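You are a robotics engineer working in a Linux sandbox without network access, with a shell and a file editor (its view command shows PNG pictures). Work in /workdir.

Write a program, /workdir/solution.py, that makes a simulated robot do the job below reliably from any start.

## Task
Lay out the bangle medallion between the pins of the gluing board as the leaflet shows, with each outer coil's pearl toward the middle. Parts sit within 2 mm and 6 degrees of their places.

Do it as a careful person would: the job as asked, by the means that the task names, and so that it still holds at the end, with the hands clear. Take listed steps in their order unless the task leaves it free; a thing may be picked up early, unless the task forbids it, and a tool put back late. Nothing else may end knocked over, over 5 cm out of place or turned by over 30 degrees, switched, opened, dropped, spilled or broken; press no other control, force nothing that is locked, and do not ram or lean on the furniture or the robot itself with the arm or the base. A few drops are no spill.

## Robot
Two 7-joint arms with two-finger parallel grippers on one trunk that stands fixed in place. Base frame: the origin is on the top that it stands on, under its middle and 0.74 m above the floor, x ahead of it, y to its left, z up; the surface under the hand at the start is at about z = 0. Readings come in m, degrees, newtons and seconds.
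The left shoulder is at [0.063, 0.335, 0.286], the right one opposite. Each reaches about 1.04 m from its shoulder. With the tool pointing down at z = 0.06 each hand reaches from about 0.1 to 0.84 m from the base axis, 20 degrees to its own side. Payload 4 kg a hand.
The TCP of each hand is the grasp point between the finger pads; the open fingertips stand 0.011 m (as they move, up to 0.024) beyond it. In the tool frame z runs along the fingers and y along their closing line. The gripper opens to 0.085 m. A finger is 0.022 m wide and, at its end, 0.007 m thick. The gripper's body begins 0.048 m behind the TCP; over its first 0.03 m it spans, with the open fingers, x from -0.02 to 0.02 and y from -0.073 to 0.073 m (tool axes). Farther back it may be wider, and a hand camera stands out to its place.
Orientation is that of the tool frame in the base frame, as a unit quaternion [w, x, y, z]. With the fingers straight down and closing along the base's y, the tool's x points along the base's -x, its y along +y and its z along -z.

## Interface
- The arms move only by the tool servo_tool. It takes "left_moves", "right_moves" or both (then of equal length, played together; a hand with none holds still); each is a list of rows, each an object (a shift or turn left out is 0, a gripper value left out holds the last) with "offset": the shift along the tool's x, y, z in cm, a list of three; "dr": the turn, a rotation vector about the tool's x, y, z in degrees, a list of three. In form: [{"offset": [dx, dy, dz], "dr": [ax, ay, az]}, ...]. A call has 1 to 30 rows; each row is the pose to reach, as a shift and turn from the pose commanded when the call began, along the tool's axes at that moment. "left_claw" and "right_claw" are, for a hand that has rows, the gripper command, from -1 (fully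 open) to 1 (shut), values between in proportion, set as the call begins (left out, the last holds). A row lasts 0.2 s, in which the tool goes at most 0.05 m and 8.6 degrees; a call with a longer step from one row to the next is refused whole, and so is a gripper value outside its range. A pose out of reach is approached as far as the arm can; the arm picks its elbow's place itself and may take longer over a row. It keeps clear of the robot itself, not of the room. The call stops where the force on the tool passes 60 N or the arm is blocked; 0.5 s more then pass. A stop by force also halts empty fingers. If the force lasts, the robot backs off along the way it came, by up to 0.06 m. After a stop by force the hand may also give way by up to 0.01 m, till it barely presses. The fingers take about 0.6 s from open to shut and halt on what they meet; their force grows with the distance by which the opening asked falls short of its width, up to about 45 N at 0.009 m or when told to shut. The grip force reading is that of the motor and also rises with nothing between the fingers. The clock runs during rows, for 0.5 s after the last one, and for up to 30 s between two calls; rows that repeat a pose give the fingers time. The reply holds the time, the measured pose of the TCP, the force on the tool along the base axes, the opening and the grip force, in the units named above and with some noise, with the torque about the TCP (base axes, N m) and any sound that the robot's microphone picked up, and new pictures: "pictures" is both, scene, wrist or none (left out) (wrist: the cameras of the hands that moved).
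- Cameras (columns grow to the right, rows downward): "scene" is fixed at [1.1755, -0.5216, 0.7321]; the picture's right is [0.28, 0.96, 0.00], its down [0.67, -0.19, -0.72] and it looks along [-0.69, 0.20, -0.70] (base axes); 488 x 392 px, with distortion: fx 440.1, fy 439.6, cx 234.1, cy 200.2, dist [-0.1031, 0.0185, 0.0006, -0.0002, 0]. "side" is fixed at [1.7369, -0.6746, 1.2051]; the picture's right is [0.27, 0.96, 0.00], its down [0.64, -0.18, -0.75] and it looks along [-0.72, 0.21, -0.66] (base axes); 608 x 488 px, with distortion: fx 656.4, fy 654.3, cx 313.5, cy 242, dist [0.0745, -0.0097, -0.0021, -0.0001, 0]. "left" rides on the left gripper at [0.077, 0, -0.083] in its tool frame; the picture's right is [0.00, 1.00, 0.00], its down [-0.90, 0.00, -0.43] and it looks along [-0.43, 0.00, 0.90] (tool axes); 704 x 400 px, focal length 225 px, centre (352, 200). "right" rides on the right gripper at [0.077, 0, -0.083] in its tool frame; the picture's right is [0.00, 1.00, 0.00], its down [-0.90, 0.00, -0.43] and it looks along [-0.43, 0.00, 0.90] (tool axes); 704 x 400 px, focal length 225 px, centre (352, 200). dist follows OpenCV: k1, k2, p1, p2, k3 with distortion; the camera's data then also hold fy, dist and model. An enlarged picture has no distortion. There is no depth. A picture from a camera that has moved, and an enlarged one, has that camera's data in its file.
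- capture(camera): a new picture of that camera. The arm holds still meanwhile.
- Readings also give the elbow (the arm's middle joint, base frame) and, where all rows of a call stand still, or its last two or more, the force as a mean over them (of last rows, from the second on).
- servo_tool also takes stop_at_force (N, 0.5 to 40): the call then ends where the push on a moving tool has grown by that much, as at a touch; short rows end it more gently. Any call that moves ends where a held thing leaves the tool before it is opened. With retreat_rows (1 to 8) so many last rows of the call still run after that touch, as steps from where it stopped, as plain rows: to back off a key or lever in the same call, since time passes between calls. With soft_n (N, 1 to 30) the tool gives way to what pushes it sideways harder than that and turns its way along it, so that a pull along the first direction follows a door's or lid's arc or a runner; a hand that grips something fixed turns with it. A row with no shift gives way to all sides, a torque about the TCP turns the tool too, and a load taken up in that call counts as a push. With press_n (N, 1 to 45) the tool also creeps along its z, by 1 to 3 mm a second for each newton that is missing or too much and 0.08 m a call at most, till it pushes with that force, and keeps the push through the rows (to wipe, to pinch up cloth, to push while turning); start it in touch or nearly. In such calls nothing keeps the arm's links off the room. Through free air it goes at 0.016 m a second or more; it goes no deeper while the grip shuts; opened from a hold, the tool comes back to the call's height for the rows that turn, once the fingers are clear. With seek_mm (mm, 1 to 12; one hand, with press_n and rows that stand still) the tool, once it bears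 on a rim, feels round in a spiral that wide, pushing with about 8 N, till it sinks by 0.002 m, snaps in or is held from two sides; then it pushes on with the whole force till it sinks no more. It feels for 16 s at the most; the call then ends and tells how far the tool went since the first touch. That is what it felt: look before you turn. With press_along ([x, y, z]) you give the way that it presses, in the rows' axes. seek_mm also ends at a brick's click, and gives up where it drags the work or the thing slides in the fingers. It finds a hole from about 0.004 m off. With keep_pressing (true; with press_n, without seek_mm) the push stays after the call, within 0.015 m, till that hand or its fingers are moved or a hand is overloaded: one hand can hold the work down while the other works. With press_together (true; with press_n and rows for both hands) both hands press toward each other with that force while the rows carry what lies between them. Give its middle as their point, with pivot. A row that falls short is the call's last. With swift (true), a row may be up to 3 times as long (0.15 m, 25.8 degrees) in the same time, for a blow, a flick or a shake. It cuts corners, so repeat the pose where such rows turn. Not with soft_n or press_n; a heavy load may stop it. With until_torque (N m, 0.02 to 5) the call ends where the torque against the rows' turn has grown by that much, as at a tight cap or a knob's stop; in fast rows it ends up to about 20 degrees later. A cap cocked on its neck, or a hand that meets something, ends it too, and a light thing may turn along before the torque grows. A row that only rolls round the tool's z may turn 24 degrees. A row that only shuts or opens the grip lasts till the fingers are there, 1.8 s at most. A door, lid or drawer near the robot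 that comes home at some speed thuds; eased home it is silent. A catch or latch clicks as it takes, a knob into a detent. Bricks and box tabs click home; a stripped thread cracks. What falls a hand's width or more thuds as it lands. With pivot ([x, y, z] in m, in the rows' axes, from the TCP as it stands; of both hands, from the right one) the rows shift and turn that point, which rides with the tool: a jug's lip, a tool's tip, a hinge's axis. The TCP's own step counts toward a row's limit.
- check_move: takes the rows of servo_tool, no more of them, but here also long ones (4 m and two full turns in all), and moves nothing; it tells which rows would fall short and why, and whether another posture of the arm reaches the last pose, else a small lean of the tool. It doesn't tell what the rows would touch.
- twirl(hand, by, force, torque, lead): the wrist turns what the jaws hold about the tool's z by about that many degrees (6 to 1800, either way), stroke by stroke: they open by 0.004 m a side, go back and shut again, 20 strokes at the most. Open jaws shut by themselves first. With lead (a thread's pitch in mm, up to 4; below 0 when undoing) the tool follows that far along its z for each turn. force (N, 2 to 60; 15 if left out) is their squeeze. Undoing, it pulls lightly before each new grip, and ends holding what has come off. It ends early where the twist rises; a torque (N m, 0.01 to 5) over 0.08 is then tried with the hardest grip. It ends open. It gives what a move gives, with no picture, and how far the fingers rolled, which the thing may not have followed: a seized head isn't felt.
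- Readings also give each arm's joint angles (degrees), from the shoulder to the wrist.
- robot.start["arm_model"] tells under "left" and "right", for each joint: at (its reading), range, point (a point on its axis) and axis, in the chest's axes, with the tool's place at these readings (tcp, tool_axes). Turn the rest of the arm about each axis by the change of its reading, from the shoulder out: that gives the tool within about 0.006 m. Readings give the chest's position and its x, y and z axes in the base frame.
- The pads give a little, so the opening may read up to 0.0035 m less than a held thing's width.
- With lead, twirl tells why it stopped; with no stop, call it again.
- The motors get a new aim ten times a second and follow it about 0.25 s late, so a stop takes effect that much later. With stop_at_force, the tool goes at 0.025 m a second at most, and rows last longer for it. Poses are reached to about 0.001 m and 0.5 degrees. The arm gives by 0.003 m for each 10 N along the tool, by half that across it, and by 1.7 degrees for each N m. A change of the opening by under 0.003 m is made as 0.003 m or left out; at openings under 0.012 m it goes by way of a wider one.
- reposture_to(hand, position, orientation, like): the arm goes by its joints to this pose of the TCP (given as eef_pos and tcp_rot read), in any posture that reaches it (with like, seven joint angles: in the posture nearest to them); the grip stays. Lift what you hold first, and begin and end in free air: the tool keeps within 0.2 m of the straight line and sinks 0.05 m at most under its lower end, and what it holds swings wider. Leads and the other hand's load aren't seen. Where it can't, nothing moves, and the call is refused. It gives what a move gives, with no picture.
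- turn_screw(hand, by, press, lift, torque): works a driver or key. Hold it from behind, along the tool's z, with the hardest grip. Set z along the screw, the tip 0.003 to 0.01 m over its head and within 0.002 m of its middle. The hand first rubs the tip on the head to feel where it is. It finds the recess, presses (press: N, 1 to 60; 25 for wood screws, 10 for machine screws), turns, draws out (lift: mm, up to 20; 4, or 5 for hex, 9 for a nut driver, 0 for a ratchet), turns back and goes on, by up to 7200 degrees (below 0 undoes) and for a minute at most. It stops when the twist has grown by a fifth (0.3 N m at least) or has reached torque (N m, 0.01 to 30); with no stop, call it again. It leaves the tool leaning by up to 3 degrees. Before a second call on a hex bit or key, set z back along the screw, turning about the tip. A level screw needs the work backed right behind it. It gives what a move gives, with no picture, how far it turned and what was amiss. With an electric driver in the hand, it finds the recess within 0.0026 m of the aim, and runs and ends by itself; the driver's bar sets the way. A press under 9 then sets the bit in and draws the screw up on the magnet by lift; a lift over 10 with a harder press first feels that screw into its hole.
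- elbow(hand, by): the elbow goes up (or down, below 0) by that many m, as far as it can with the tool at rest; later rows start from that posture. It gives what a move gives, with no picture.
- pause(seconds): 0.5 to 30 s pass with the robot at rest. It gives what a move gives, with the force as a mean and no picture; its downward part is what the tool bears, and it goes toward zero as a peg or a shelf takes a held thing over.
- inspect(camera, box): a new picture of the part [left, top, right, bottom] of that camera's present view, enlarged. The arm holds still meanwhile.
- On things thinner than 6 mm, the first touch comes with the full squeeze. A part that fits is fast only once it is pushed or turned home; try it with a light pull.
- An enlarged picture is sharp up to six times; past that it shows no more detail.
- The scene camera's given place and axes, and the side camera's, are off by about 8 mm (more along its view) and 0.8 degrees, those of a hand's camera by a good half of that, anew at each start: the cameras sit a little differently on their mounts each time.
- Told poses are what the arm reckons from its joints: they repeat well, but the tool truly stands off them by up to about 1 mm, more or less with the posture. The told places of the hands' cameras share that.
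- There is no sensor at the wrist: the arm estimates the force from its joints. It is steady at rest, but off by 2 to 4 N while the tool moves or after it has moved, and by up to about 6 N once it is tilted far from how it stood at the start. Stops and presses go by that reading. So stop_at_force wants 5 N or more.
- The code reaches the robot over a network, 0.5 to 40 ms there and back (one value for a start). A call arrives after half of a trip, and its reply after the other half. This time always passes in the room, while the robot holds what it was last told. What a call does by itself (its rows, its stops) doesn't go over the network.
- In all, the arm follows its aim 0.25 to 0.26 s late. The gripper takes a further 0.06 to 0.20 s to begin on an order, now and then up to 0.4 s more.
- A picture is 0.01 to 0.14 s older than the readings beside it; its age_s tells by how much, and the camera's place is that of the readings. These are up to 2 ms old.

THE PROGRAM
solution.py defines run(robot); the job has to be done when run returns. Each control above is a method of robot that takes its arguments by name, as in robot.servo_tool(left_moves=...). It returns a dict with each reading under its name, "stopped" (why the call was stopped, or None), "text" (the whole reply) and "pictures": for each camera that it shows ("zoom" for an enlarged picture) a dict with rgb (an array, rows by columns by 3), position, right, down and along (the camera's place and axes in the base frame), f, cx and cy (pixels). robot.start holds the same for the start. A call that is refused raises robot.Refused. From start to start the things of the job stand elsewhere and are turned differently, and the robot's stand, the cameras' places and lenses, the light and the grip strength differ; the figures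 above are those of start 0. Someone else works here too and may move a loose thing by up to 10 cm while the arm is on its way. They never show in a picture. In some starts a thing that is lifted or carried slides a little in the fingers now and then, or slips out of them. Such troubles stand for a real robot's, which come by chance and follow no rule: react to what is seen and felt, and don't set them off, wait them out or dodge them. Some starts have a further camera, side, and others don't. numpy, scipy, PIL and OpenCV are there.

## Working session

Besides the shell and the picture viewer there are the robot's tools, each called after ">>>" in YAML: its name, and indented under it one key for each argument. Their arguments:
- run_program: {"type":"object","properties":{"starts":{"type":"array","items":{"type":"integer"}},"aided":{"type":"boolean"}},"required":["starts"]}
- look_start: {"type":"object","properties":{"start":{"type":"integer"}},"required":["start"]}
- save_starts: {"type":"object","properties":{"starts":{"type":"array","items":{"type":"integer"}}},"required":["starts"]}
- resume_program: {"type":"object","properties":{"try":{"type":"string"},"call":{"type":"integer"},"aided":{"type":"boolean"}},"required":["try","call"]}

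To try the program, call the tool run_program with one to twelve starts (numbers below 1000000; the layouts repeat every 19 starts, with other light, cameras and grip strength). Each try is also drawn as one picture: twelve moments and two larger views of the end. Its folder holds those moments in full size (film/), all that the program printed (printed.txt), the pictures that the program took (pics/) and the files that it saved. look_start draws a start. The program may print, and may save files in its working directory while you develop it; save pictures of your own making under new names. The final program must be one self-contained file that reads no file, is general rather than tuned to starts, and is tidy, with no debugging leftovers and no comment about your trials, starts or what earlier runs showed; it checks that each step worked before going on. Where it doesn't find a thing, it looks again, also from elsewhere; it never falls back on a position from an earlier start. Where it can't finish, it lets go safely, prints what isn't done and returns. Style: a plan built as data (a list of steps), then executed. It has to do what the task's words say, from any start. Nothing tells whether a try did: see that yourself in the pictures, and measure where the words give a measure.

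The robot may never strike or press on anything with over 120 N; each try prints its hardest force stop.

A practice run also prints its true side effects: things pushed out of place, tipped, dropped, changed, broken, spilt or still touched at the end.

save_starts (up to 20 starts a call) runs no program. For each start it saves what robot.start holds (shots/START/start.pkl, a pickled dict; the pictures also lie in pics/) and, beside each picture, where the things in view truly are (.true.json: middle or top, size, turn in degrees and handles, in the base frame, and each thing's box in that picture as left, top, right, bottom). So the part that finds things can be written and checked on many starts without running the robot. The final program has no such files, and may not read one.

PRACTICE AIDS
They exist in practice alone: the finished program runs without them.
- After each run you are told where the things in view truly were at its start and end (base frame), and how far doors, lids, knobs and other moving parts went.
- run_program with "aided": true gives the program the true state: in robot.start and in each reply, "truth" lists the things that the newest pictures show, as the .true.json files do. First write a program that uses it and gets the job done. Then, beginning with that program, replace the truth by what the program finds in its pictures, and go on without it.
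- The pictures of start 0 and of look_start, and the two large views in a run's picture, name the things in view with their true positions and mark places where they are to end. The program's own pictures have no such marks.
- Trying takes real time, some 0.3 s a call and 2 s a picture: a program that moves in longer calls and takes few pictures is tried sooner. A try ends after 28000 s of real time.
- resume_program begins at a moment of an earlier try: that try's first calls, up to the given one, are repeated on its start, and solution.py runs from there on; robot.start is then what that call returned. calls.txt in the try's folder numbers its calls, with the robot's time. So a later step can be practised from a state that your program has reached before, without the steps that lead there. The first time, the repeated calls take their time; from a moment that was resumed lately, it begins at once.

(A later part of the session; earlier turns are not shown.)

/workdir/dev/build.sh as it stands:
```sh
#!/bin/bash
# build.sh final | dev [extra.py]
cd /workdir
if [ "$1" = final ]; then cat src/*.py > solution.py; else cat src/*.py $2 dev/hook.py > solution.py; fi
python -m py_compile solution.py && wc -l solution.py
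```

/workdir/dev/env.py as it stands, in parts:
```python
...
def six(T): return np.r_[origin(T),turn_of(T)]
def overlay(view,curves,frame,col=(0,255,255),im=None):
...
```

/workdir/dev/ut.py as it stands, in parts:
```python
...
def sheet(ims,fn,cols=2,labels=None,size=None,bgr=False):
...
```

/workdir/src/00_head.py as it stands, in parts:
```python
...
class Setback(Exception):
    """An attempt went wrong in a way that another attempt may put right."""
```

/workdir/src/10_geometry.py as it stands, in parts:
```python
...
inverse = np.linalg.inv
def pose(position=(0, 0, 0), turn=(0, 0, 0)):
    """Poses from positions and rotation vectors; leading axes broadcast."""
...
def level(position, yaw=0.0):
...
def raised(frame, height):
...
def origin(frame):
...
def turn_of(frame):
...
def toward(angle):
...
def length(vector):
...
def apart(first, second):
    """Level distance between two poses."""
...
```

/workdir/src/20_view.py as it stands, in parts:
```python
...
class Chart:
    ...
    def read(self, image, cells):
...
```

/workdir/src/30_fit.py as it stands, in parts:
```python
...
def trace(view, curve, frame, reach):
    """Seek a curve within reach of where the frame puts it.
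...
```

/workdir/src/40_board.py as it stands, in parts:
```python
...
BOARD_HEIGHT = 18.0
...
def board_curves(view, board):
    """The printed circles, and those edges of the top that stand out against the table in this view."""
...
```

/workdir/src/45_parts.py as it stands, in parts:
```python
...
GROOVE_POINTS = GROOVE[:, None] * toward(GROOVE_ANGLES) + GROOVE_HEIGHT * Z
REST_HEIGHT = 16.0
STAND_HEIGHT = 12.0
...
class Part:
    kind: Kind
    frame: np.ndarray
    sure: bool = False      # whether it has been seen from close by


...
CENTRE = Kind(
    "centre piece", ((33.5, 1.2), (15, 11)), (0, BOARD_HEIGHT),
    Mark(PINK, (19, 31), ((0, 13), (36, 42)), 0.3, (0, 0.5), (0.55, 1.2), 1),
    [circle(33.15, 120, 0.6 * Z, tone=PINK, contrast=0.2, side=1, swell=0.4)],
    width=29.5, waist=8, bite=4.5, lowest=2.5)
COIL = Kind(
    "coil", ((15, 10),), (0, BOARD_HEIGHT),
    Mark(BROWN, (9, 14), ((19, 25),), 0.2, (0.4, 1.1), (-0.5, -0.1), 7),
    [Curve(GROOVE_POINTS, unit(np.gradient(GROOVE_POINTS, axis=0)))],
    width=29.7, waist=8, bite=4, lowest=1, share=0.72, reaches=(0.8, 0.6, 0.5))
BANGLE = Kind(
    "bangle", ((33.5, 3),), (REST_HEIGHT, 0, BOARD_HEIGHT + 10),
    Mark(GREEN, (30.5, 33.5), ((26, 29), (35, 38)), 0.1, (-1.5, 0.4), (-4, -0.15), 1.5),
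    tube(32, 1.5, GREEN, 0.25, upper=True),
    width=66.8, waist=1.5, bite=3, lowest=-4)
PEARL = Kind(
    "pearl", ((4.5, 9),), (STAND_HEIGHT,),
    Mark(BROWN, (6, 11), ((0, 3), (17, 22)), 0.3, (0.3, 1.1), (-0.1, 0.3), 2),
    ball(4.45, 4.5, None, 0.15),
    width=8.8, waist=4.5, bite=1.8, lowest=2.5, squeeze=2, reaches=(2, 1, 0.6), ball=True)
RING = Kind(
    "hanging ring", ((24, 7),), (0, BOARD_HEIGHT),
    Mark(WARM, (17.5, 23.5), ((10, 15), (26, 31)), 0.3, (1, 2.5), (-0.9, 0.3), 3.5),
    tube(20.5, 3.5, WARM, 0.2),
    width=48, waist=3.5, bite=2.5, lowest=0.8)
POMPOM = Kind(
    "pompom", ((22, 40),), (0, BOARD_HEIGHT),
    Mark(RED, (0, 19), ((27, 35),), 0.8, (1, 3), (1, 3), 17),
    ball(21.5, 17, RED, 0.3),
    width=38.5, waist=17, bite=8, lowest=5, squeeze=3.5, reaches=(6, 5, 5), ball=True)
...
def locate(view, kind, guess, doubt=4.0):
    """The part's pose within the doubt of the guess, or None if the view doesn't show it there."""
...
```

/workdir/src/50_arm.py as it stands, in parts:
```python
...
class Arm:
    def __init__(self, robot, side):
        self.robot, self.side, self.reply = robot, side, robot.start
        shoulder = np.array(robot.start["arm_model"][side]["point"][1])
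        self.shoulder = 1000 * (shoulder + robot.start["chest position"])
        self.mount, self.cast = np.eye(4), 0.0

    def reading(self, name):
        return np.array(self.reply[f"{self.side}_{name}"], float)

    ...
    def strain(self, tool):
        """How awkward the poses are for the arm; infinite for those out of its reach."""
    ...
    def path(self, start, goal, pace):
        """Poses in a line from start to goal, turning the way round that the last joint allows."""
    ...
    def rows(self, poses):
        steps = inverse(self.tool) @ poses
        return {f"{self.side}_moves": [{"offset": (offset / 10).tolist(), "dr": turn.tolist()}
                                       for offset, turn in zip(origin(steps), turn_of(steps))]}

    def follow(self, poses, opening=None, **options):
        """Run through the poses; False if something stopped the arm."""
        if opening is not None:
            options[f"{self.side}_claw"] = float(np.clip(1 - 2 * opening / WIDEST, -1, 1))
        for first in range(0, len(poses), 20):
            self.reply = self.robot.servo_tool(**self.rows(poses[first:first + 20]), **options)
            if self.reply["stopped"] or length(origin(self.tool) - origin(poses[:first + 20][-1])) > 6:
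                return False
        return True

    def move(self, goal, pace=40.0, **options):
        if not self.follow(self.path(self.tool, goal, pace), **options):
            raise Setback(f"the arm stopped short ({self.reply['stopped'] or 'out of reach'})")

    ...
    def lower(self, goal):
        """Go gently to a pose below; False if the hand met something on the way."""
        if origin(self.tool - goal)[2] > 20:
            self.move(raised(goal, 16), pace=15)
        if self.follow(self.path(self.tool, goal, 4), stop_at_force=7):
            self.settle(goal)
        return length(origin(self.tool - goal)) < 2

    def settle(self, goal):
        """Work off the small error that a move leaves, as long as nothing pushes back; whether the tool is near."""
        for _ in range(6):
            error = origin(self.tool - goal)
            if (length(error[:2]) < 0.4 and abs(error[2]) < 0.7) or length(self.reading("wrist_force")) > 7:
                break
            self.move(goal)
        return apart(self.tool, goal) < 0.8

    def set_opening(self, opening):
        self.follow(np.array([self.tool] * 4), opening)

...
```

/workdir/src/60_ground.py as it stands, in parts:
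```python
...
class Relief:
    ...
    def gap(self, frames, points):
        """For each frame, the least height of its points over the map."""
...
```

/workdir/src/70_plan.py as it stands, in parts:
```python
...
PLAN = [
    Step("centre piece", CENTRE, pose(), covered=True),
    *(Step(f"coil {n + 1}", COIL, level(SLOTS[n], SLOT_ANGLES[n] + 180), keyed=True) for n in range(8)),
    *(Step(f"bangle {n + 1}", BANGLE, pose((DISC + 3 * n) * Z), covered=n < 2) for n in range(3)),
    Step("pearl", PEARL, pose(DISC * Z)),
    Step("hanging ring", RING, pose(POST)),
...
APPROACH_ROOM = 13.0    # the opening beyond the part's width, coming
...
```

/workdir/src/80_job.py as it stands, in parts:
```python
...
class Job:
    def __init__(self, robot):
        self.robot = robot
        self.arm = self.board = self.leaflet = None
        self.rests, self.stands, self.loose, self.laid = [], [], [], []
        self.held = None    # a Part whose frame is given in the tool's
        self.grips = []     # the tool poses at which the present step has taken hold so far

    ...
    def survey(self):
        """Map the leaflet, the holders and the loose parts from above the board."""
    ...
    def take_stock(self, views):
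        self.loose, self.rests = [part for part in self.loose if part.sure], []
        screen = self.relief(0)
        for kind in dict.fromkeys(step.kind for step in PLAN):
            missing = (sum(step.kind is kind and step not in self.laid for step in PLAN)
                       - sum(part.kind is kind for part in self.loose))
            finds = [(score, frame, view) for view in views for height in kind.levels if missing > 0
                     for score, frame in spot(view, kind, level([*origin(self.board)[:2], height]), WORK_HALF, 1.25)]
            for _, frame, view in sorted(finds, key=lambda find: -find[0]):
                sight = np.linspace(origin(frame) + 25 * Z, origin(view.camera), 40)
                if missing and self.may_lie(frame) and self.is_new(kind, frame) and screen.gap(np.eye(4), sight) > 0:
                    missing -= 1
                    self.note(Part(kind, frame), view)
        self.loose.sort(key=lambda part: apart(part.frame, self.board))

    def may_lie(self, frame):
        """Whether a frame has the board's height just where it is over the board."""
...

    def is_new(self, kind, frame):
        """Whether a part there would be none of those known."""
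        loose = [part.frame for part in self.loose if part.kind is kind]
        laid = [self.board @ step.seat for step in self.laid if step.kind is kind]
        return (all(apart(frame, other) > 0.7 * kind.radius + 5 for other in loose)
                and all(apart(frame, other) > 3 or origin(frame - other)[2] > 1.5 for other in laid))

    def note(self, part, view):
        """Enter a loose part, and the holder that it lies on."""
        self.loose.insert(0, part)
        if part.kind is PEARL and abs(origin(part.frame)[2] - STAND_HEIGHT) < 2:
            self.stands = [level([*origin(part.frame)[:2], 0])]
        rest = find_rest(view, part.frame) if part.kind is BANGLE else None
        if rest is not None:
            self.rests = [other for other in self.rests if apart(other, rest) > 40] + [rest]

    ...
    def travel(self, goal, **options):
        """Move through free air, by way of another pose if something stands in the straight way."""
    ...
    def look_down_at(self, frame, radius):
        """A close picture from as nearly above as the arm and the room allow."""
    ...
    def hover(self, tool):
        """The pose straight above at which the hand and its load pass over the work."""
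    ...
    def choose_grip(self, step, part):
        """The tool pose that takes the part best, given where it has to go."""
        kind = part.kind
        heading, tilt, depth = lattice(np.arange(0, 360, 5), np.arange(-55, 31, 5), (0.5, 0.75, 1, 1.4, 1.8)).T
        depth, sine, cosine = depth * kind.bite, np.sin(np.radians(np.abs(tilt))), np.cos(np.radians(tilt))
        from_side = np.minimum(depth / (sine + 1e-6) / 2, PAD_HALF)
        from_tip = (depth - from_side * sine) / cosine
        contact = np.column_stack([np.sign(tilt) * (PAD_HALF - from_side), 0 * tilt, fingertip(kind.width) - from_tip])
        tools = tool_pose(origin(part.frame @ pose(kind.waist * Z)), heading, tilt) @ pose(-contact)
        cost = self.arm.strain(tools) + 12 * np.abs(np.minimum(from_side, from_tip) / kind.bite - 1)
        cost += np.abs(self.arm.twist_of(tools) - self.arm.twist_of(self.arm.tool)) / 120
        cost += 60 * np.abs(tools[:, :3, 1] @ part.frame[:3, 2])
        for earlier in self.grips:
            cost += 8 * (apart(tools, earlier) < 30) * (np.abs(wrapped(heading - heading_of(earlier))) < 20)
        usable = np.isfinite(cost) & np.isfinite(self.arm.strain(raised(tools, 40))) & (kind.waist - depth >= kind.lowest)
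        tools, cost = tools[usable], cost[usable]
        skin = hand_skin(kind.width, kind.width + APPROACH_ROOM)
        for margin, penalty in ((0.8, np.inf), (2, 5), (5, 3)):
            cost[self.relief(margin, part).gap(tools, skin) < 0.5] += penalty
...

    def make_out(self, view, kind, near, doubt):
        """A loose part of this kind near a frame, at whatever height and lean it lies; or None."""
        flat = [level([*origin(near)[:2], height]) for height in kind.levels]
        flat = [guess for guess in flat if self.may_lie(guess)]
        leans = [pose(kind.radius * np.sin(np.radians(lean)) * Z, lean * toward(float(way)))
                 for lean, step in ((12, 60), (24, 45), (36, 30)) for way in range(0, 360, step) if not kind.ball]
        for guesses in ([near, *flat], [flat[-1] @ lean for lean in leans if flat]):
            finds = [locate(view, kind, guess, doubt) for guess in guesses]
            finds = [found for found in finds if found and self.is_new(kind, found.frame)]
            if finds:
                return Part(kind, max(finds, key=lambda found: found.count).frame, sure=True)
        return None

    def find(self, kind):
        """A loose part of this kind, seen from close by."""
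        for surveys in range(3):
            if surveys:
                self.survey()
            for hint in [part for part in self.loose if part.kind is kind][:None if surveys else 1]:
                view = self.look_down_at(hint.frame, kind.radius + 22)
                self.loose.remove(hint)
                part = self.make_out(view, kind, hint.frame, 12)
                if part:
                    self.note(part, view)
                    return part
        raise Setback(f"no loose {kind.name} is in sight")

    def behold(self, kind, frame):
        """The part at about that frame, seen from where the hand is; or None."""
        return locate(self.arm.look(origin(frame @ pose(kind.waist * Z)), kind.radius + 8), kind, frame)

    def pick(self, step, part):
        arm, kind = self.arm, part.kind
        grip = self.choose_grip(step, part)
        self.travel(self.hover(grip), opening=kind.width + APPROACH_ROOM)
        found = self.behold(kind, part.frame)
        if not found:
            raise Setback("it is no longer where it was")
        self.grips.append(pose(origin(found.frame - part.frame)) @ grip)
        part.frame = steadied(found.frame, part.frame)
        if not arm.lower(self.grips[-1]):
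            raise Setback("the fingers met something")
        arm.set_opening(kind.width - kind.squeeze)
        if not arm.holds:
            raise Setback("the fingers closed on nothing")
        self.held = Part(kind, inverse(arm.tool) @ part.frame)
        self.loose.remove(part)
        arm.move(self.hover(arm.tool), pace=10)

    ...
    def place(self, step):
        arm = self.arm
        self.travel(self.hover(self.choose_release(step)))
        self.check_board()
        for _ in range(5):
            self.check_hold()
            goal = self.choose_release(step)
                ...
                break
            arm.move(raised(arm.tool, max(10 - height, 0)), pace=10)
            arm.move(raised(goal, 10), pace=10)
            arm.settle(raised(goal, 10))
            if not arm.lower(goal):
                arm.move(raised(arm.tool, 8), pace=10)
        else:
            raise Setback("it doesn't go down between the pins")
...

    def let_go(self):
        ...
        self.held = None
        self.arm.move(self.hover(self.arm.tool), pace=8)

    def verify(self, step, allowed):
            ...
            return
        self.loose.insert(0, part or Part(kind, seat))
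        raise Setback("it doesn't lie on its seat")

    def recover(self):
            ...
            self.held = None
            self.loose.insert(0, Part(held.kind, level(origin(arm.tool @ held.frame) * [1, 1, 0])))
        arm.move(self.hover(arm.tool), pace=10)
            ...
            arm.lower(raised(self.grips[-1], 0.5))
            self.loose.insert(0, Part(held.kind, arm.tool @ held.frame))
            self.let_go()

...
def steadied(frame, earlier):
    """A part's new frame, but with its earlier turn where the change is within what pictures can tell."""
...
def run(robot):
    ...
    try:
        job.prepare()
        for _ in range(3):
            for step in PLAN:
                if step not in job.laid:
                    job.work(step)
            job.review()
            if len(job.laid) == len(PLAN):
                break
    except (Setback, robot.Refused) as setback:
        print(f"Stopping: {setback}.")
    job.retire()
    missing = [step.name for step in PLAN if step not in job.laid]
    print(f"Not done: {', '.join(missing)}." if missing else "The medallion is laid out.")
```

```bash
cd /workdir && python - <<'E'
s=open('src/50_arm.py').read()
s=s.replace('''        self.mount, self.cast = np.eye(4), 0.0

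''','''        self.mount, self.cast = np.eye(4), 0.0
        self.aim = self.tool    # the commanded pose, drawn a little toward the measured one after each move

''')
s=s.replace("steps = inverse(self.tool) @ poses","steps = inverse(self.aim) @ poses")
a=s.index("        for first in range(0, len(poses), 20):"); b=s.index("    def move(self")
s=s[:a]+'''        for part in np.array_split(poses, len(poses) // 24 + 1):
            self.reply = self.robot.servo_tool(**self.rows(part), **options)
            error = inverse(part[-1]) @ self.tool
            if self.reply["stopped"] or length(origin(error)) > 6:
                self.aim = self.tool
                return False
            self.aim = part[-1] @ pose(0.35 * origin(error), 0.35 * turn_of(error))
        return True

'''+s[b:]
s=s.replace("self.follow(self.path(self.tool, goal, pace), **options)","self.follow(self.path(self.aim, goal, pace), **options)")
s=s.replace("self.follow(self.path(self.tool, goal, 4), stop_at_force=7)","self.follow(self.path(self.aim, goal, 4), stop_at_force=7)")
s=s.replace("self.follow(np.array([self.tool] * 4), opening)","self.follow(np.array([self.aim] * 4), opening)")
s=s.replace("(length(error[:2]) < 0.4 and abs(error[2]) < 0.7)","(length(error[:2]) < 0.45 and abs(error[2]) < 0.7)")
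open('src/50_arm.py','w').write(s)

s=open('src/80_job.py').read()
s=s.replace("self.rests, self.stands, self.loose, self.laid = [], [], [], []","self.rests, self.stands, self.loose, self.laid, self.mistaken = [], [], [], [], []")
s=s.replace('''            finds = [(score, frame, view) for view in views for height in kind.levels if missing > 0
''','''            finds = [(score + 0.15 * (height == BOARD_HEIGHT), frame, view)
                     for view in views for height in kind.levels if missing > 0
''')
s=s.replace('''                if missing and self.may_lie(frame) and self.is_new(kind, frame) and screen.gap(np.eye(4), sight) > 0:
''','''                if (missing and self.may_lie(frame) and self.is_new(kind, frame, 12) and screen.gap(np.eye(4), sight) > 0
                        and all(other.kind is not kind or apart(other.frame, frame) > 10 for other in self.mistaken)):
''')
a=s.index("    def is_new"); b=s.index("    def note(")
s=s[:a]+'''    def is_new(self, kind, frame, doubt):
        """Whether a part there would be none of those known."""
        loose = [part.frame for part in self.loose if part.kind is kind]
        laid = [self.board @ step.seat for step in self.laid if step.kind is kind or (step.kind, kind) == (CENTRE, COIL)]
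        return (all(apart(frame, other) > 0.7 * kind.radius + 12 for other in loose)
                and all(apart(frame, other) > doubt or origin(frame - other)[2] > 2 for other in laid))

'''+s[b:]
s=s.replace("part for part in self.loose if part.sure]","part for part in self.loose if part.traced]")
s=s.replace('''        cost = self.arm.strain(tools) + 12 * np.abs(np.minimum(from_side, from_tip) / kind.bite - 1)
''','''        bite = np.minimum(from_side, from_tip) / kind.bite
        cost = self.arm.strain(tools) + 12 * np.abs(bite - 1) + 200 * np.maximum(0.75 - bite, 0)
''')
a=s.index("    def make_out"); b=s.index("    def behold")
s=s[:a]+'''    def make_out(self, view, kind, near, doubt):
        """A loose part of this kind near a frame, at whatever height and lean it lies; or None."""
        guesses = [level([*origin(near)[:2], height]) for height in kind.levels]
        guesses = [near] + [guess for guess in guesses if self.may_lie(guess)]
        if kind is COIL:
            guesses += list(guesses[-1] @ TUMBLES)
        best = None
        for guess in guesses:
            found = locate(view, kind, guess, doubt)
            if found and self.is_new(kind, found.frame, 3) and (best is None or found.count > best.count):
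                best = found
                if best.share > 0.93:
                    break
        return best and Part(kind, best.frame, traced=True)

    def find(self, kind):
        """A loose part of this kind, seen from close by."""
        for surveys in range(4):
            if surveys:
                self.survey()
            for hint in [part for part in self.loose if part.kind is kind][:None if surveys else 1]:
                view = self.look_down_at(hint.frame, kind.radius + 22)
                self.loose.remove(hint)
                part = self.make_out(view, kind, hint.frame, 14)
                if part:
                    self.note(part, view)
                    return part
                if surveys:
                    self.mistaken.append(hint)
        self.mistaken = []
        raise Setback(f"no loose {kind.name} is in sight")

'''+s[b:]
a=s.index("        grip = self.choose_grip(step, part)"); b=s.index("        if not arm.lower(self.grips[-1])")
s=s[:a]+'''        for _ in range(3):
            grip, planned = self.choose_grip(step, part), part.frame
            self.travel(self.hover(grip), opening=kind.width + APPROACH_ROOM)
            found = self.behold(kind, planned)
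            if not found:
                raise Setback("it is no longer where it was")
            part.frame = steadied(found.frame, planned)
            if length(origin(part.frame - planned)) < 2.5 and length(turn_of(inverse(planned) @ part.frame)) < 5:
                break
        self.grips.append(pose(origin(part.frame - planned)) @ grip)
'''+s[b:]
s=s.replace("self.loose.insert(0, part or Part(kind, seat))","self.loose.insert(0, part or Part(kind, seat, traced=True))")
s=s.replace("            self.loose.insert(0, Part(held.kind, level(origin(arm.tool @ held.frame) * [1, 1, 0])))",
"""            below = level(origin(arm.tool @ held.frame) * [1, 1, 0])
            self.loose.insert(0, Part(held.kind, raised(below, 0 if self.may_lie(below) else BOARD_HEIGHT), traced=True))""")
s=s.replace("Part(held.kind, arm.tool @ held.frame))","Part(held.kind, arm.tool @ held.frame, traced=True))")
s=s.replace("arm.move(self.hover(arm.tool), pace=10)","arm.move(self.hover(arm.aim), pace=10)").replace("self.arm.move(self.hover(self.arm.tool), pace=8)","self.arm.move(self.hover(self.arm.aim), pace=8)")
s=s.replace('''            arm.move(raised(arm.tool, max(10 - height, 0)), pace=10)
            arm.move(raised(goal, 10), pace=10)
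            arm.settle(raised(goal, 10))
''','''            if height < 7:
                arm.move(raised(arm.aim, 10 - height), pace=10)
            arm.move(raised(goal, 10), pace=10)
            arm.settle(raised(goal, 10))
''')
open('src/80_job.py','w').write(s)
s=open('src/45_parts.py').read()
s=s.replace("    sure: bool = False      # whether it has been seen from close by","    traced: bool = False    # whether its place is known from more than a survey")
s=s.replace('''REST_HEIGHT =''','''# Ways in which a fallen coil may lie on other things.
TUMBLES = np.array([pose(height * Z) for height in (5, 10)] + [
    pose((2 + lean / 4) * Z, lean * toward(float(way))) for lean in (12, 24, 36, 48) for way in range(0, 360, 720 // lean)])
REST_HEIGHT =''',1)
open('src/45_parts.py','w').write(s)
E
dev/build.sh dev
```

```text
1339 solution.py
```

>>> run_program:
  starts: [1]
  aided: true

```text
start 1: the program ran to its end; ended at 489 s after 439 calls; force stops 0; side effects: none; picture: runs/013_start1/film.png
truly, at the start (base frame, m): pink centre piece middle [0.471, -0.198, 0.006], turned -44.0 degrees; pearl coil middle [0.626, -0.338, 0.005], turned -53.0 degrees; pearl coil middle [0.658, -0.469, 0.005], turned 154.0 degrees; pearl coil middle [0.626, -0.521, 0.005], turned -130.0 degrees; pearl coil middle [0.735, -0.457, 0.005], turned -51.0 degrees; pearl coil middle [0.564, -0.565, 0.005], turned 78.0 degrees; pearl coil middle [0.624, -0.606, 0.005], turned -108.0 degrees; pearl coil middle [0.518, -0.627, 0.005], turned 147.0 degrees; pearl coil middle [0.682, -0.566, 0.005], turned 64.0 degrees; thin bangle middle [0.347, -0.234, 0.018], turned 138.0 degrees; thin bangle middle [0.281, -0.306, 0.018], turned 138.0 degrees; thin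 bangle middle [0.215, -0.379, 0.018], turned 138.0 degrees; hanging ring middle [0.387, -0.317, 0.004], turned 105.0 degrees; tight pompom middle [0.304, -0.405, 0.017], turned -93.0 degrees; medallion leaflet middle [0.223, -0.666, 0.133], turned 137.0 degrees; gluing board middle [0.497, -0.451, 0.016], turned 135.0 degrees
truly, at the end (base frame, m): pink centre piece middle [0.498, -0.45, 0.024], turned -75.0 degrees; pearl coil middle [0.546, -0.451, 0.024], turned -3.0 degrees; pearl coil middle [0.532, -0.486, 0.023], turned -42.0 degrees; pearl coil middle [0.498, -0.5, 0.023], turned -89.0 degrees; pearl coil middle [0.448, -0.451, 0.023], turned -179.0 degrees; pearl coil middle [0.463, -0.485, 0.023], turned -134.0 degrees; pearl coil middle [0.497, -0.401, 0.023], turned 86.0 degrees; pearl coil middle [0.531, -0.417, 0.024], turned 46.0 degrees; pearl coil middle [0.463, -0.417, 0.024], turned 138.0 degrees; thin bangle middle [0.347, -0.234, 0.018], turned 138.0 degrees; thin bangle middle [0.498, -0.451, 0.026], turned 107.0 degrees; thin bangle middle [0.215, -0.379, 0.018], turned 138.0 degrees; loose pearl middle [0.468, -0.291, 0.017], turned 144.0 degrees; hanging ring middle [0.387, -0.317, 0.004], turned 105.0 degrees; tight pompom middle [0.304, -0.405, 0.017], turned -93.0 degrees; gluing board middle [0.497, -0.451, 0.016], turned 135.0 degrees
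coil 1: it doesn't lie on its seat.
coil 1: it isn't to be seen in the fingers.
coil 5: it doesn't lie on its seat.
coil 8: it doesn't lie on its seat.
bangle 1: it doesn't lie on its seat.
bangle 1: the fingers can't get at it.
bangle 1: the fingers can't get at it.
bangle 1: the fingers can't get at it.
bangle 1: the fingers can't get at it.
bangle 1: the fingers can't get at it.
Stopping: the bangle 1 can't be laid.
Not done: bangle 1, bangle 2, bangle 3, pearl, hanging ring, pompom.
real 328 s, 161 pictures
```

```bash
cd /workdir && cat > dev/tr.sh <<'E'
#!/bin/bash
# tr.sh run: short trace
grep -v -E '^  view .*(survey|calibrate|seek_board|check_board)|refit|recovered|made out|^    held' /workdir/runs/$1/trace.txt | sed -E 's/ q \[[^]]*\]//; s/ +/ /g; s/\[ /[/g; s/ \]/]/g; s/locate [a-z ]* at/ L/; s/share //; s/TRUTH/T/; s/\. / /g; s/\.\]/]/g; s/look_down_at/down/; s/check_hold/hold/; s/ wr[0-9]+//' | cut -c1-${W:-170}
E
dev/tr.sh 013_start1 | awk '/== coil 1/,/== coil 2/' ; dev/tr.sh 013_start1 | awk '/== coil 2/,/== bangle 1/' | grep -E -B3 '^==|seated' | grep -E -v '^ (view|lower)|^--'
```

```text
== coil 1
 view 20 down c51 t71 p[562 -495.9 81.3] h90 tw108 lean0 F [-1.1 -0.3 0.5] op 85.3/0
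  L [564.7 -562.8 0.3] yaw -101.8 lean 0.0 moved [2.8 1.9 0.3] -101.8 1.00/124 T d[0.7 2.2] z0 dyaw 0.2
 grip p[564.7 -562.8 28.2] h85 tw109 lean0 held [0 0 27.9] cpu 0.8
 view 21 pick c53 t73 p[564.9 -562.8 72.2] h85 tw109 lean0 F [-0.7 2.9 0.2] op 42.8/0
  L [565.4 -562.9 0.6] yaw -102.0 lean 0.0 moved [0.7 -0.1 0.4] -0.2 0.99/123 T d[1.4 2.1] z1 dyaw -0.0
 lower True err [0.2 -0.3 -0.6] F [-2 0.6 1.4]
 picked op 29.2/18 [-0.3 0.1 27.4]
 board [496.46 -449.15 17.66] -134.96 0.55/194
 view 23 hold c60 t83 p[461.4 -484.6 75.7] h-128 tw252 lean0 F [-0.2 -1.6 1.1] op 29.2/18
  L [462.5 -482.4 47.1] yaw 47.6 lean 0.2 moved [1.3 2.5 -1.2] 2.5 0.86/107 T d[0.5 0.6] z0 dyaw 1.6 tilt 1
 lower True err [-0.2 0 -0.1] F [-0.5 1.8 2.1]
 view 24 hold c63 t85 p[460.4 -486 55.5] h-128 tw252 lean0 F [-0.5 1.8 2.1] op 29.2/18
  L [461.6 -484.3 27.2] yaw 47.5 lean 0.2 moved [-0 -0.4 0.3] 2.5 0.89/110 T d[0.6 0.7] z0 dyaw 1.5
 view 25 verify c66 t88 p[460.4 -485.5 73] h-128 tw252 lean0 F [1.4 1 -1.3] op 35.3/0
  L [461.6 -484.5 18.1] yaw 51.3 lean 0.0 moved [-0.2 -0.6 0.4] 6.3 0.97/120 T d[0.6 0.5] z0 dyaw 0.3
 seated coil 1 False [-0.6 -0.3 0.4] lean 0.0 yaw 6.3
 view 26 down c68 t90 p[409.8 -527.6 99.7] h-140 tw249 lean0 F [0.9 -0.4 1.7] op 85.3/0
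 board [497.13 -449.6 17.32] -135.01 0.74/101
  L [461.4 -484.7 18.2] yaw 50.3 lean 0.0 moved [-0.3 -0.8 0.5] 5.2 1.00/124 T d[0.4 0.3] z0 dyaw -0.7
 seated coil 1 False [-1 0.4 0.8] lean 0.0 yaw 5.3
 view 28 down c72 t92 p[409.1 -528.4 99.5] h-140 tw249 lean0 F [0.1 0.3 0.4] op 85.3/0
  L [461.4 -484.6 18.6] yaw 50.3 lean 0.0 moved [-0.1 0.1 0.4] 0.0 1.00/124 T d[0.4 0.4] z1 dyaw -0.7
 grip p[464.8 -481.2 47.3] h-135 tw231 lean25 held [7.8 0 28.1] cpu 0.4
 view 29 pick c74 t94 p[465.3 -481 74.5] h-135 tw231 lean25 F [-2.5 0.9 1.8] op 42.4/0
  L [462.1 -484.3 18] yaw 51.3 lean 0.0 moved [0.8 0.3 -0.6] 1.0 0.74/92 T d[1.1 0.7] z-0 dyaw 0.3
 lower True err [0.1 -0.2 -0.5] F [-0.2 0.8 2.5]
 picked op 28.3/19 [7.8 -0.4 27.7]
 board [497 -449.82 17.68] -135.04 0.50/181
 view 31 hold c81 t99 p[466.1 -481.2 76.6] h-140 tw227 lean25 F [-0.7 -0.2 1.2] op 28.3/19
 locate coil NONE
!! hold it isn't to be seen in the fingers
!! place it isn't to be seen in the fingers
 lower True err [0 -0.3 0.1] F [0.2 -0.4 3]
 view 32 down c89 t108 p[438.5 -484 99.6] h-150 tw231 lean0 F [-0.5 1.4 0.1] op 85.3/0
survey cpu 8.9 co(462,-484,19) co(626,-522,0) co(657,-470,0) pe(467,-291,12) co(623,-340,0) ha(387,-317,0) co(517,-627,0) co(622,-603,0) po(305,-402,0) co(681,-566,0) co(
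 view 41 down c104 t129 p[473.5 -417.1 99.6] h80 tw91 lean1 F [0.1 1.2 1.4] op 85.3/0
  L [461.3 -484.5 18.1] yaw 44.1 lean 0.2 moved [-0.8 -0.3 -0.8] -6.3 0.99/123 T d[-0.7 0.5] z0 dyaw -0.9
 grip p[464.7 -481.1 46.9] h45 tw51 lean25 held [-7.7 0 28.1] cpu 0.4
 view 42 pick c106 t132 p[465 -480.7 74.2] h45 tw51 lean25 F [-0.9 1.2 1.8] op 42.4/0
  L [461.7 -484.2 17.5] yaw 44.3 lean 0.2 moved [0.4 0.3 -0.6] 0.2 1.00/124 T d[-0.3 0.8] z-0 dyaw -0.7
 lower True err [0.2 0.1 0.3] F [-1.3 0.6 2.6]
 picked op 28.3/19 [-7.9 0 28.7]
 board [496.78 -449.62 17.4] -134.92 0.40/146
 view 44 hold c113 t138 p[465.7 -481.3 77.3] h46 tw52 lean25 F [-0.3 1.6 1.2] op 28.3/18
  L [462.4 -484.1 48.2] yaw 44.8 lean 0.4 moved [-0.1 0.8 0.3] -0.3 0.95/118 T d[-0.6 0.9] z0 dyaw -1.2 tilt 1
 lower True err [0.3 0.3 -0.2] F [-2.7 -0.2 3.2]
 view 45 hold c120 t144 p[465.9 -481.4 46.7] h46 tw52 lean25 F [-2.7 -0.2 3.2] op 28.3/19
  L [462.5 -484.2 17.7] yaw 46.6 lean 0.1 moved [0.1 -0.2 0.1] 1.5 0.97/120 T d[-0.5 0.8] z-0 dyaw 0.6
 view 46 verify c123 t147 p[465.5 -481.3 75.2] h46 tw52 lean25 F [-0.5 0.1 -0.6] op 34.9/0
  L [462.3 -484.1 17.8] yaw 45.3 lean 0.0 moved [0.2 0.3 0.4] 0.2 1.00/124 T d[-0.7 0.9] z-0 dyaw -0.7
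 seated coil 1 True [0.4 0.1 0.4] lean 0.0 yaw 0.2
== coil 2
== coil 2
  L [496.3 -498.1 25.4] yaw 90.4 lean 0.2 moved [-0.5 0.4 0.1] 0.2 0.90/111 T d[0.3 0.9] z-1 dyaw -1.6
  L [498.1 -499.4 18.1] yaw 90.2 lean 0.0 moved [1.5 -0.7 1.2] 0.2 0.99/123 T d[1.1 0.6] z0 dyaw -0.8
 seated coil 2 False [-0.7 -1.5 1.2] lean 0.0 yaw 0.2
 board [497.01 -449.64 17.63] -134.98 0.62/263
  L [497.9 -499.4 17.9] yaw 89.5 lean 0.0 moved [1.3 -0.7 1] -0.5 0.99/123 T d[0.9 0.6] z-0 dyaw -1.5
 seated coil 2 True [-0.7 -0.8 0.3] lean 0.0 yaw -0.5
== coil 3
  L [531.6 -484.6 28.2] yaw 135.7 lean 0.3 moved [0.3 0.3 -0] 0.5 0.85/106 T d[1.6 1.4] z0 dyaw -1.3 tilt 1
  L [532.6 -484.6 18.3] yaw 137.3 lean 0.0 moved [1.2 -0.2 0.4] 2.2 0.96/119 T d[1.6 1.4] z0 dyaw -0.7
 seated coil 3 True [-1 -0.7 0.4] lean 0.0 yaw 2.2
== coil 4
  L [546.3 -449.4 26.9] yaw -179.8 lean 0.2 moved [0 -0.1 0.2] -0.0 0.92/114 T d[1.3 1.6] z-0 dyaw -0.8
  L [546.9 -449.2 19.1] yaw 177.8 lean 0.0 moved [0.7 0.1 1.7] -2.2 0.98/122 T d[1.9 1.8] z1 dyaw 0.8 tilt 2
 seated coil 4 False [-0.7 -0.1 1.7] lean 0.0 yaw -2.2
 board [497.17 -450 17.68] -134.93 0.48/187
  L [546.5 -450.3 18.6] yaw 176.3 lean 0.0 moved [0.3 -1 1.3] -3.8 0.98/121 T d[1.5 0.7] z1 dyaw -0.7 tilt 2
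 seated coil 4 True [-0.2 0.4 0.9] lean 0.0 yaw -3.7
== coil 5
  L [531.9 -415.5 27.3] yaw -137.2 lean 0.1 moved [0.1 -0.3 0] -2.5 0.90/112 T d[0.9 1.5] z-1 dyaw -0.2 tilt 1
  L [532.6 -414.7 17.8] yaw -142.6 lean 0.0 moved [0.7 0 0.1] -7.8 0.94/117 T d[0.6 2.3] z-0 dyaw -1.6 tilt 2
 seated coil 5 False [-0.5 0.5 0.1] lean 0.0 yaw -7.8
 board [496.95 -449.64 17.47] -134.85 0.67/142
  L [532.5 -414.8 18.4] yaw -142.1 lean 0.0 moved [0.7 -0.1 0.6] -7.3 1.00/124 T d[0.5 2.2] z0 dyaw -1.1 tilt 2
 seated coil 5 False [-0.7 0.7 0.9] lean 0.0 yaw -7.2
  L [532 -415 18.2] yaw -134.4 lean 0.1 moved [-0 -0.1 0.3] 0.5 0.99/123 T d[1 2] z-1 dyaw -0.4 tilt 1
  L [531.9 -415.5 18.6] yaw -134.8 lean 0.0 moved [-0 -0.6 0.9] 0.2 1.00/124 T d[0.9 1.5] z1 dyaw -0.8 tilt 2
 seated coil 5 True [0.4 0.4 0.9] lean 0.0 yaw 0.2
== coil 6
  L [497.3 -400.1 26.4] yaw -89.0 lean 0.1 moved [-0.2 0.2 0.2] 1.0 0.85/106 T d[0.3 2.9] z0 dyaw -0.0
  L [498 -398.6 18.3] yaw -94.6 lean 0.0 moved [0.2 1.4 0.7] -4.5 0.97/120 T d[1 2.4] z0 dyaw -0.6
 seated coil 6 False [-1.4 0.2 0.7] lean 0.0 yaw -4.5
 board [497.78 -449.03 17.23] -134.99 0.47/201
  L [498 -399 18.1] yaw -94.4 lean 0.0 moved [0.1 1 0.5] -4.3 1.00/124 T d[1 2] z0 dyaw -0.4
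 seated coil 6 True [-0.9 0.2 0.8] lean 0.0 yaw -4.4
== coil 7
  L [463.4 -413.8 28.1] yaw -43.2 lean 0.5 moved [0.3 0.3 -0] 1.8 0.89/110 T d[0.4 2.2] z-1 dyaw -1.2 tilt 1
  L [462.9 -414.1 18.8] yaw -43.5 lean 0.0 moved [-0.3 0.2 1.1] 1.5 0.94/117 T d[-0.1 2.9] z1 dyaw -1.5 tilt 2
 seated coil 7 True [-0.4 -0 1.1] lean 0.0 yaw 1.5
== coil 8
  L [448.3 -449.2 27.2] yaw 0.4 lean 0.1 moved [-0.2 0.1 0.1] 0.3 0.91/113 T d[-0.7 0.8] z-1 dyaw -1.6
  L [448.3 -449.7 18.2] yaw 5.5 lean 0.0 moved [-0.4 -0.6 0.7] 5.5 0.97/120 T d[-0.7 0.3] z0 dyaw -0.5
 seated coil 8 False [-0.4 -0.6 0.7] lean 0.0 yaw 5.5
 board [498.13 -449.08 17.66] -135.02 0.42/49
  L [448.1 -449.4 17.4] yaw 6.0 lean 0.0 moved [-0.5 -0.3 -0.1] 6.0 1.00/124 T d[-0.9 0.6] z-1 dyaw -0.0
 seated coil 8 False [-0.9 -0.3 -0.2] lean 0.0 yaw 6.0
  L [448.3 -449.5 21] yaw 0.7 lean 0.2 moved [0.4 -0 -0.2] 0.7 0.99/123 T d[-0.7 1.5] z2 dyaw -0.3 tilt 5
  L [447.3 -449.9 18] yaw 1.9 lean 0.0 moved [-1 -0.4 0.7] 2.0 0.99/123 T d[-0.7 1.1] z-0 dyaw 0.9
 seated coil 8 True [-1 -0.4 0.7] lean 0.0 yaw 2.0
== bangle 1
```

```bash
cd /workdir && dev/tr.sh 013_start1 | awk '/== bangle 1/,/choose_grip/'
```

```text
== bangle 1
 view 111 down c333 t354 p[281.6 -241 133.2] h90 tw66 lean1 F [1.4 -1.2 -1.4] op 85.3/0
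  L [280.5 -306.2 12.3] yaw -0.3 lean 8.6 moved [-0.4 1 -3.7] -0.3 0.86/77 T d[-0.5 -0.2] z-4
  L [280.5 -306.2 12.3] yaw -0.3 lean 8.6 moved [-0.4 1 -3.7] -0.3 0.86/77 T d[-0.5 -0.2] z-4
  L [281.1 -305.6 12.6] yaw -0.0 lean 0.0 moved [0.2 1.6 12.6] -0.0 0.66/59 T d[0.1 0.4] z-3
 grip p[282.2 -303.7 28] h-125 tw215 lean15 held [1.2 -0 15.9] cpu 0.5
 view 112 pick c335 t360 p[282.4 -303.1 74.3] h-125 tw215 lean15 F [0 0.6 1.5] op 80.4/0
  L [281.5 -306.1 14.6] yaw -0.0 lean 0.3 moved [1 0.1 2.4] 0.3 1.00/90 T d[0.5 -0.1] z-1
 grip p[284.3 -304.5 30.3] h-150 tw197 lean15 held [0.9 -0 16] cpu 0.4
 view 113 pick c337 t362 p[284.4 -303.9 74.4] h-150 tw196 lean15 F [-1 1.1 0.2] op 80.4/0
  L [280.8 -305.6 14.9] yaw 0.3 lean 0.3 moved [-0.7 0.5 0.3] -0.0 0.99/89 T d[-0.2 0.4] z-1
 lower True err [-0.3 -0.2 0.3] F [-0.4 0.5 1.4]
 picked op 66.8/18 [1.1 0 16.3]
 board [497.96 -448.97 17.63] -134.91 0.27/137
 view 115 hold c346 t372 p[500 -449.3 73.8] h180 tw193 lean14 F [0.4 2.8 0.8] op 66.8/18
  L [498 -447.7 58.9] yaw -29.6 lean 0.1 moved [0.9 1.5 1.2] 0.0 0.51/46 T d[1 2.3] z1 tilt 2
 lower True err [0.3 -0.3 0.5] F [-0.6 1 0.1]
 view 116 hold c354 t377 p[500.2 -450.9 48.9] h179 tw192 lean14 F [-0.6 1 0.1] op 66.8/18
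  L [497.6 -449.3 34.4] yaw -30.2 lean 0.1 moved [-0.6 -0 0.3] 0.0 0.53/48 T d[0.6 1.7] z1 tilt 2
 view 117 verify c359 t382 p[500.4 -450 74.5] h180 tw193 lean14 F [0.3 0.3 -1] op 72.0/0
  L [497.9 -449.2 23.3] yaw -135.0 lean 9.0 moved [-0 -0.3 4.5] -0.1 0.99/89 T d[-0.1 1.8] z6 tilt 9
 seated bangle 1 False [0.2 0.2 4.5] lean 9.0 
 view 118 down c361 t383 p[429.6 -448.7 101.1] h180 tw197 lean0 F [-0.7 0.5 1.4] op 85.3/0
 board [497.69 -448.99 17.59] -135.06 0.44/124
  L [499.3 -448.1 23] yaw -134.9 lean 13.9 moved [1.4 0.9 4.2] 0.1 0.91/82 T d[1.3 2.9] z6 tilt 9
  L [497.8 -449.5 23.3] yaw -0.3 lean 8.7 moved [-0.2 -0.6 -4.7] -0.3 0.92/83 T d[-0.2 1.5] z6 tilt 9
 seated bangle 1 False [0.3 0.4 4.5] lean 8.7 
 view 120 down c365 t386 p[428.7 -449.3 104.9] h-180 tw197 lean0 F [0 -0.7 1.7] op 85.3/0
  L [498.3 -449.2 23] yaw -0.4 lean 8.7 moved [0.5 0.3 -0.4] -0.1 0.86/77 T d[0.3 1.8] z6 tilt 9
  L [498.2 -449.2 23.3] yaw -0.4 lean 9.2 moved [0.4 0.3 -4.7] -0.4 0.92/83 T d[0.2 1.8] z6 tilt 9
!! choose_grip the fingers can't get at it
```

```bash
cd /workdir/dev && cat > show.py <<'E'
from env import *
V=views(sys.argv[1]); ims=[];lab=[]
K={k.name:k for k in (CENTRE,COIL,BANGLE,PEARL,RING,POMPOM)}
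for a in sys.argv[2:]:
    i=int(a.rstrip('o')); v=V[i]; im=v.rgb
    if a.endswith('o'):
        fs=[f for f in v.e['fits'] if f['frame'] is not None]
        if fs: f=max(fs,key=lambda f:f['share']); im=overlay(v,K[f['kind']].curves,f['frame'])
        elif v.e['fits']: f=v.e['fits'][0]; im=overlay(v,K[f['kind']].curves,f['guess'],(255,0,0))
        else: im=overlay(v,board_curves(v,v.e['board']),v.e['board'])
    ims.append(im); lab.append(f'{i} {v.tag}')
sheet(ims,'a.png',2,lab)
E
python show.py 013_start1 111o 114o 116o 117 118 120
```

```text
(no output)
```

View /workdir/dev/a.png

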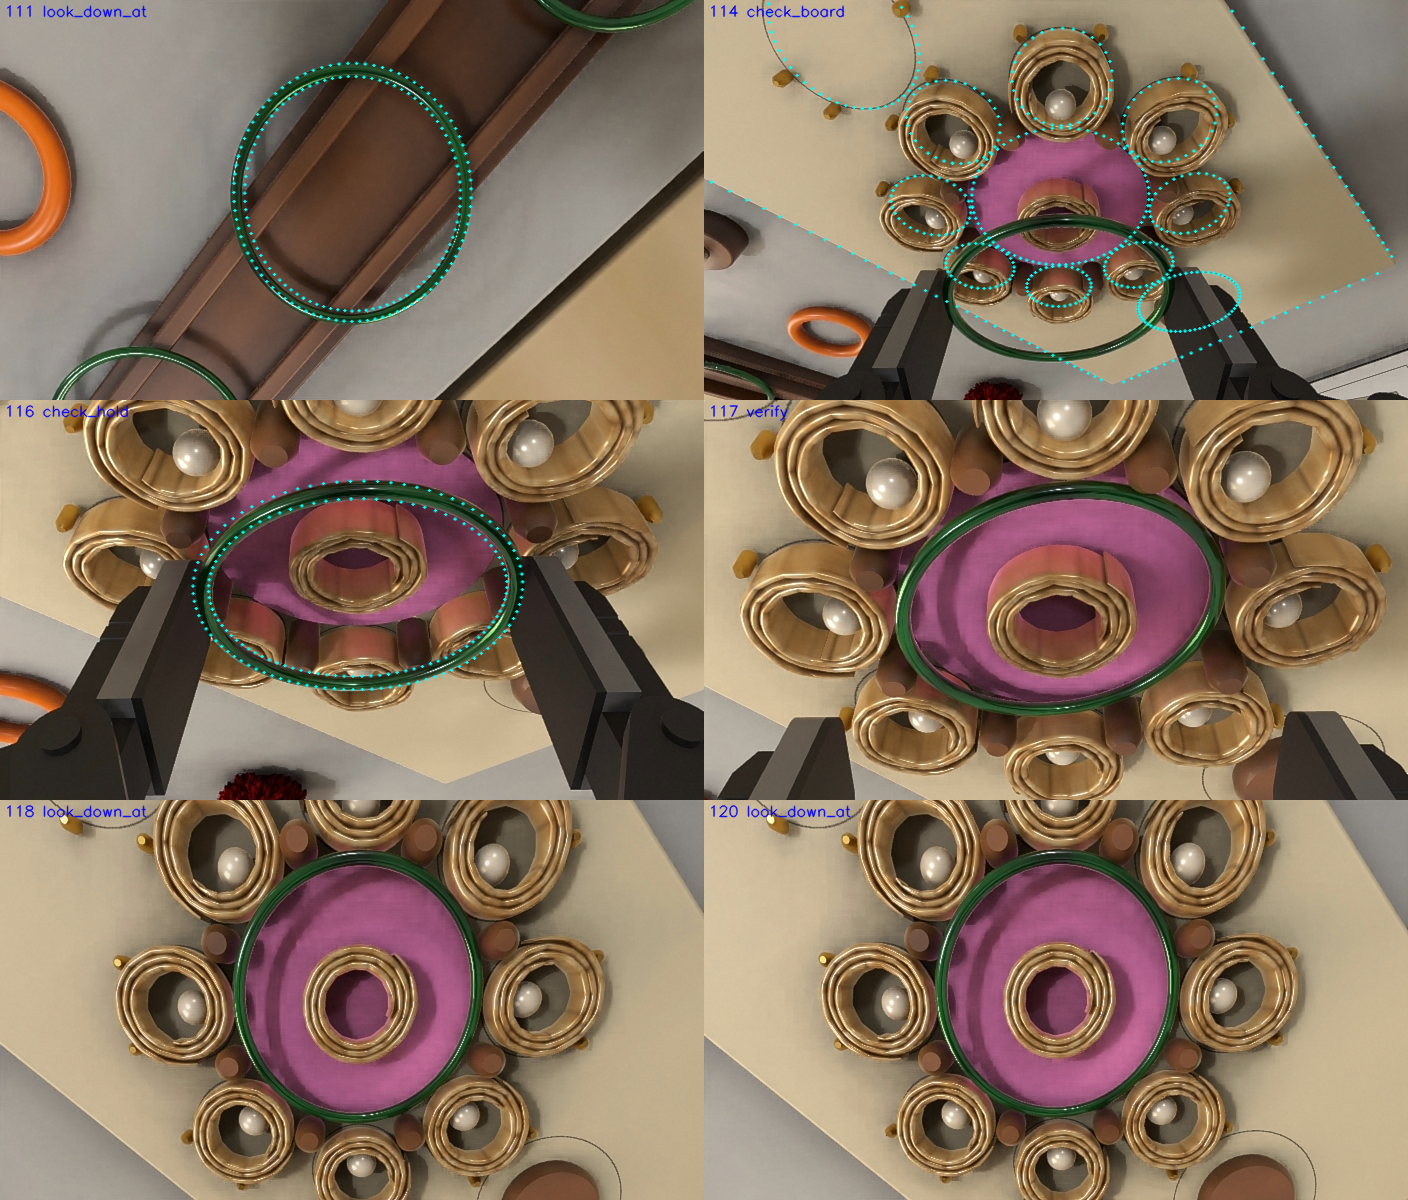

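```bash
cd /workdir/dev && cat > t19.py <<'E'
from env import *
V=views('013_start1')
v=V[118]; print(origin(v.camera),six(v.e['board']))
a=cv2.resize(np.uint8(255*(v.rgb[30:370,190:530]/255)**0.6),None,fx=2.6,fy=2.6,interpolation=cv2.INTER_CUBIC)
b=cv2.resize(np.uint8(255*(V[117].rgb[40:380,240:580]/255)**0.6),None,fx=2.6,fy=2.6,interpolation=cv2.INTER_CUBIC)
sheet([a,b],'a.png',2)
B=V[119].e['board']
for t in v.e['truth']: print(t['name'],t['centre'],t['yaw'],t['tilt'],t['foot_top_z'])
B=level([497.69,-448.99,17.6],-135.06)
for s in PLAN[1:9]:
    f=locate(v,COIL,B@s.seat); print(s.name,f and (six(inverse(B@s.seat)@f.frame),round(f.share,2)))
E
python t19.py
```

```text
[ 504.5  -443.96  177.47] [ 497.96 -448.97   17.63   -0.     -0.   -134.91]
pink centre piece [0.498, -0.45, 0.024] -75.0 0 [0.018, 0.029]
pearl coil [0.546, -0.451, 0.024] -3.0 2 [0.018, 0.029]
pearl coil [0.532, -0.486, 0.023] -42.0 0 [0.018, 0.028]
pearl coil [0.498, -0.5, 0.023] -89.0 0 [0.018, 0.028]
pearl coil [0.448, -0.451, 0.023] -179.0 0 [0.018, 0.028]
pearl coil [0.463, -0.485, 0.023] -134.0 0 [0.018, 0.028]
pearl coil [0.497, -0.401, 0.023] 86.0 0 [0.018, 0.028]
pearl coil [0.531, -0.417, 0.024] 46.0 2 [0.018, 0.029]
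pearl coil [0.463, -0.417, 0.024] 138.0 2 [0.018, 0.029]
thin bangle [0.347, -0.234, 0.018] 138.0 0 [0.016, 0.019]
thin bangle [0.498, -0.451, 0.026] 107.0 9 [0.017, 0.034]
thin bangle [0.215, -0.379, 0.018] 138.0 0 [0.016, 0.019]
hanging ring [0.387, -0.317, 0.004] 105.0 0 [0.0, 0.007]
tight pompom [0.304, -0.405, 0.017] -93.0 0 [0.0, 0.034]
gluing board [0.497, -0.451, 0.016] 135.0 0 [0.0, 0.031]
pearl stand [0.468, -0.291, 0.007] 144.0 0 [0.0, 0.013]
coil 1 (array([-0.11, -0.4 ,  1.03, -0.  , -0.  ,  0.  ]), 0.96)
coil 2 (array([-1.06, -0.54,  0.92, -0.  , -0.  ,  1.25]), 0.96)
coil 3 (array([-0.89,  1.04,  0.65,  0.  , -0.  ,  3.  ]), 0.92)
coil 4 None
coil 5 (array([ 1.38,  0.34,  0.71, -0.  , -0.  ,  0.51]), 0.95)
coil 6 (array([ 0.02, -0.5 ,  1.01, -0.  ,  0.  , -4.  ]), 1.0)
coil 7 (array([-0.23, -1.13,  0.6 , -0.  , -0.  ,  1.76]), 0.95)
coil 8 (array([-1.1 , -1.25,  1.47,  0.  ,  0.  ,  1.25]), 0.95)
```

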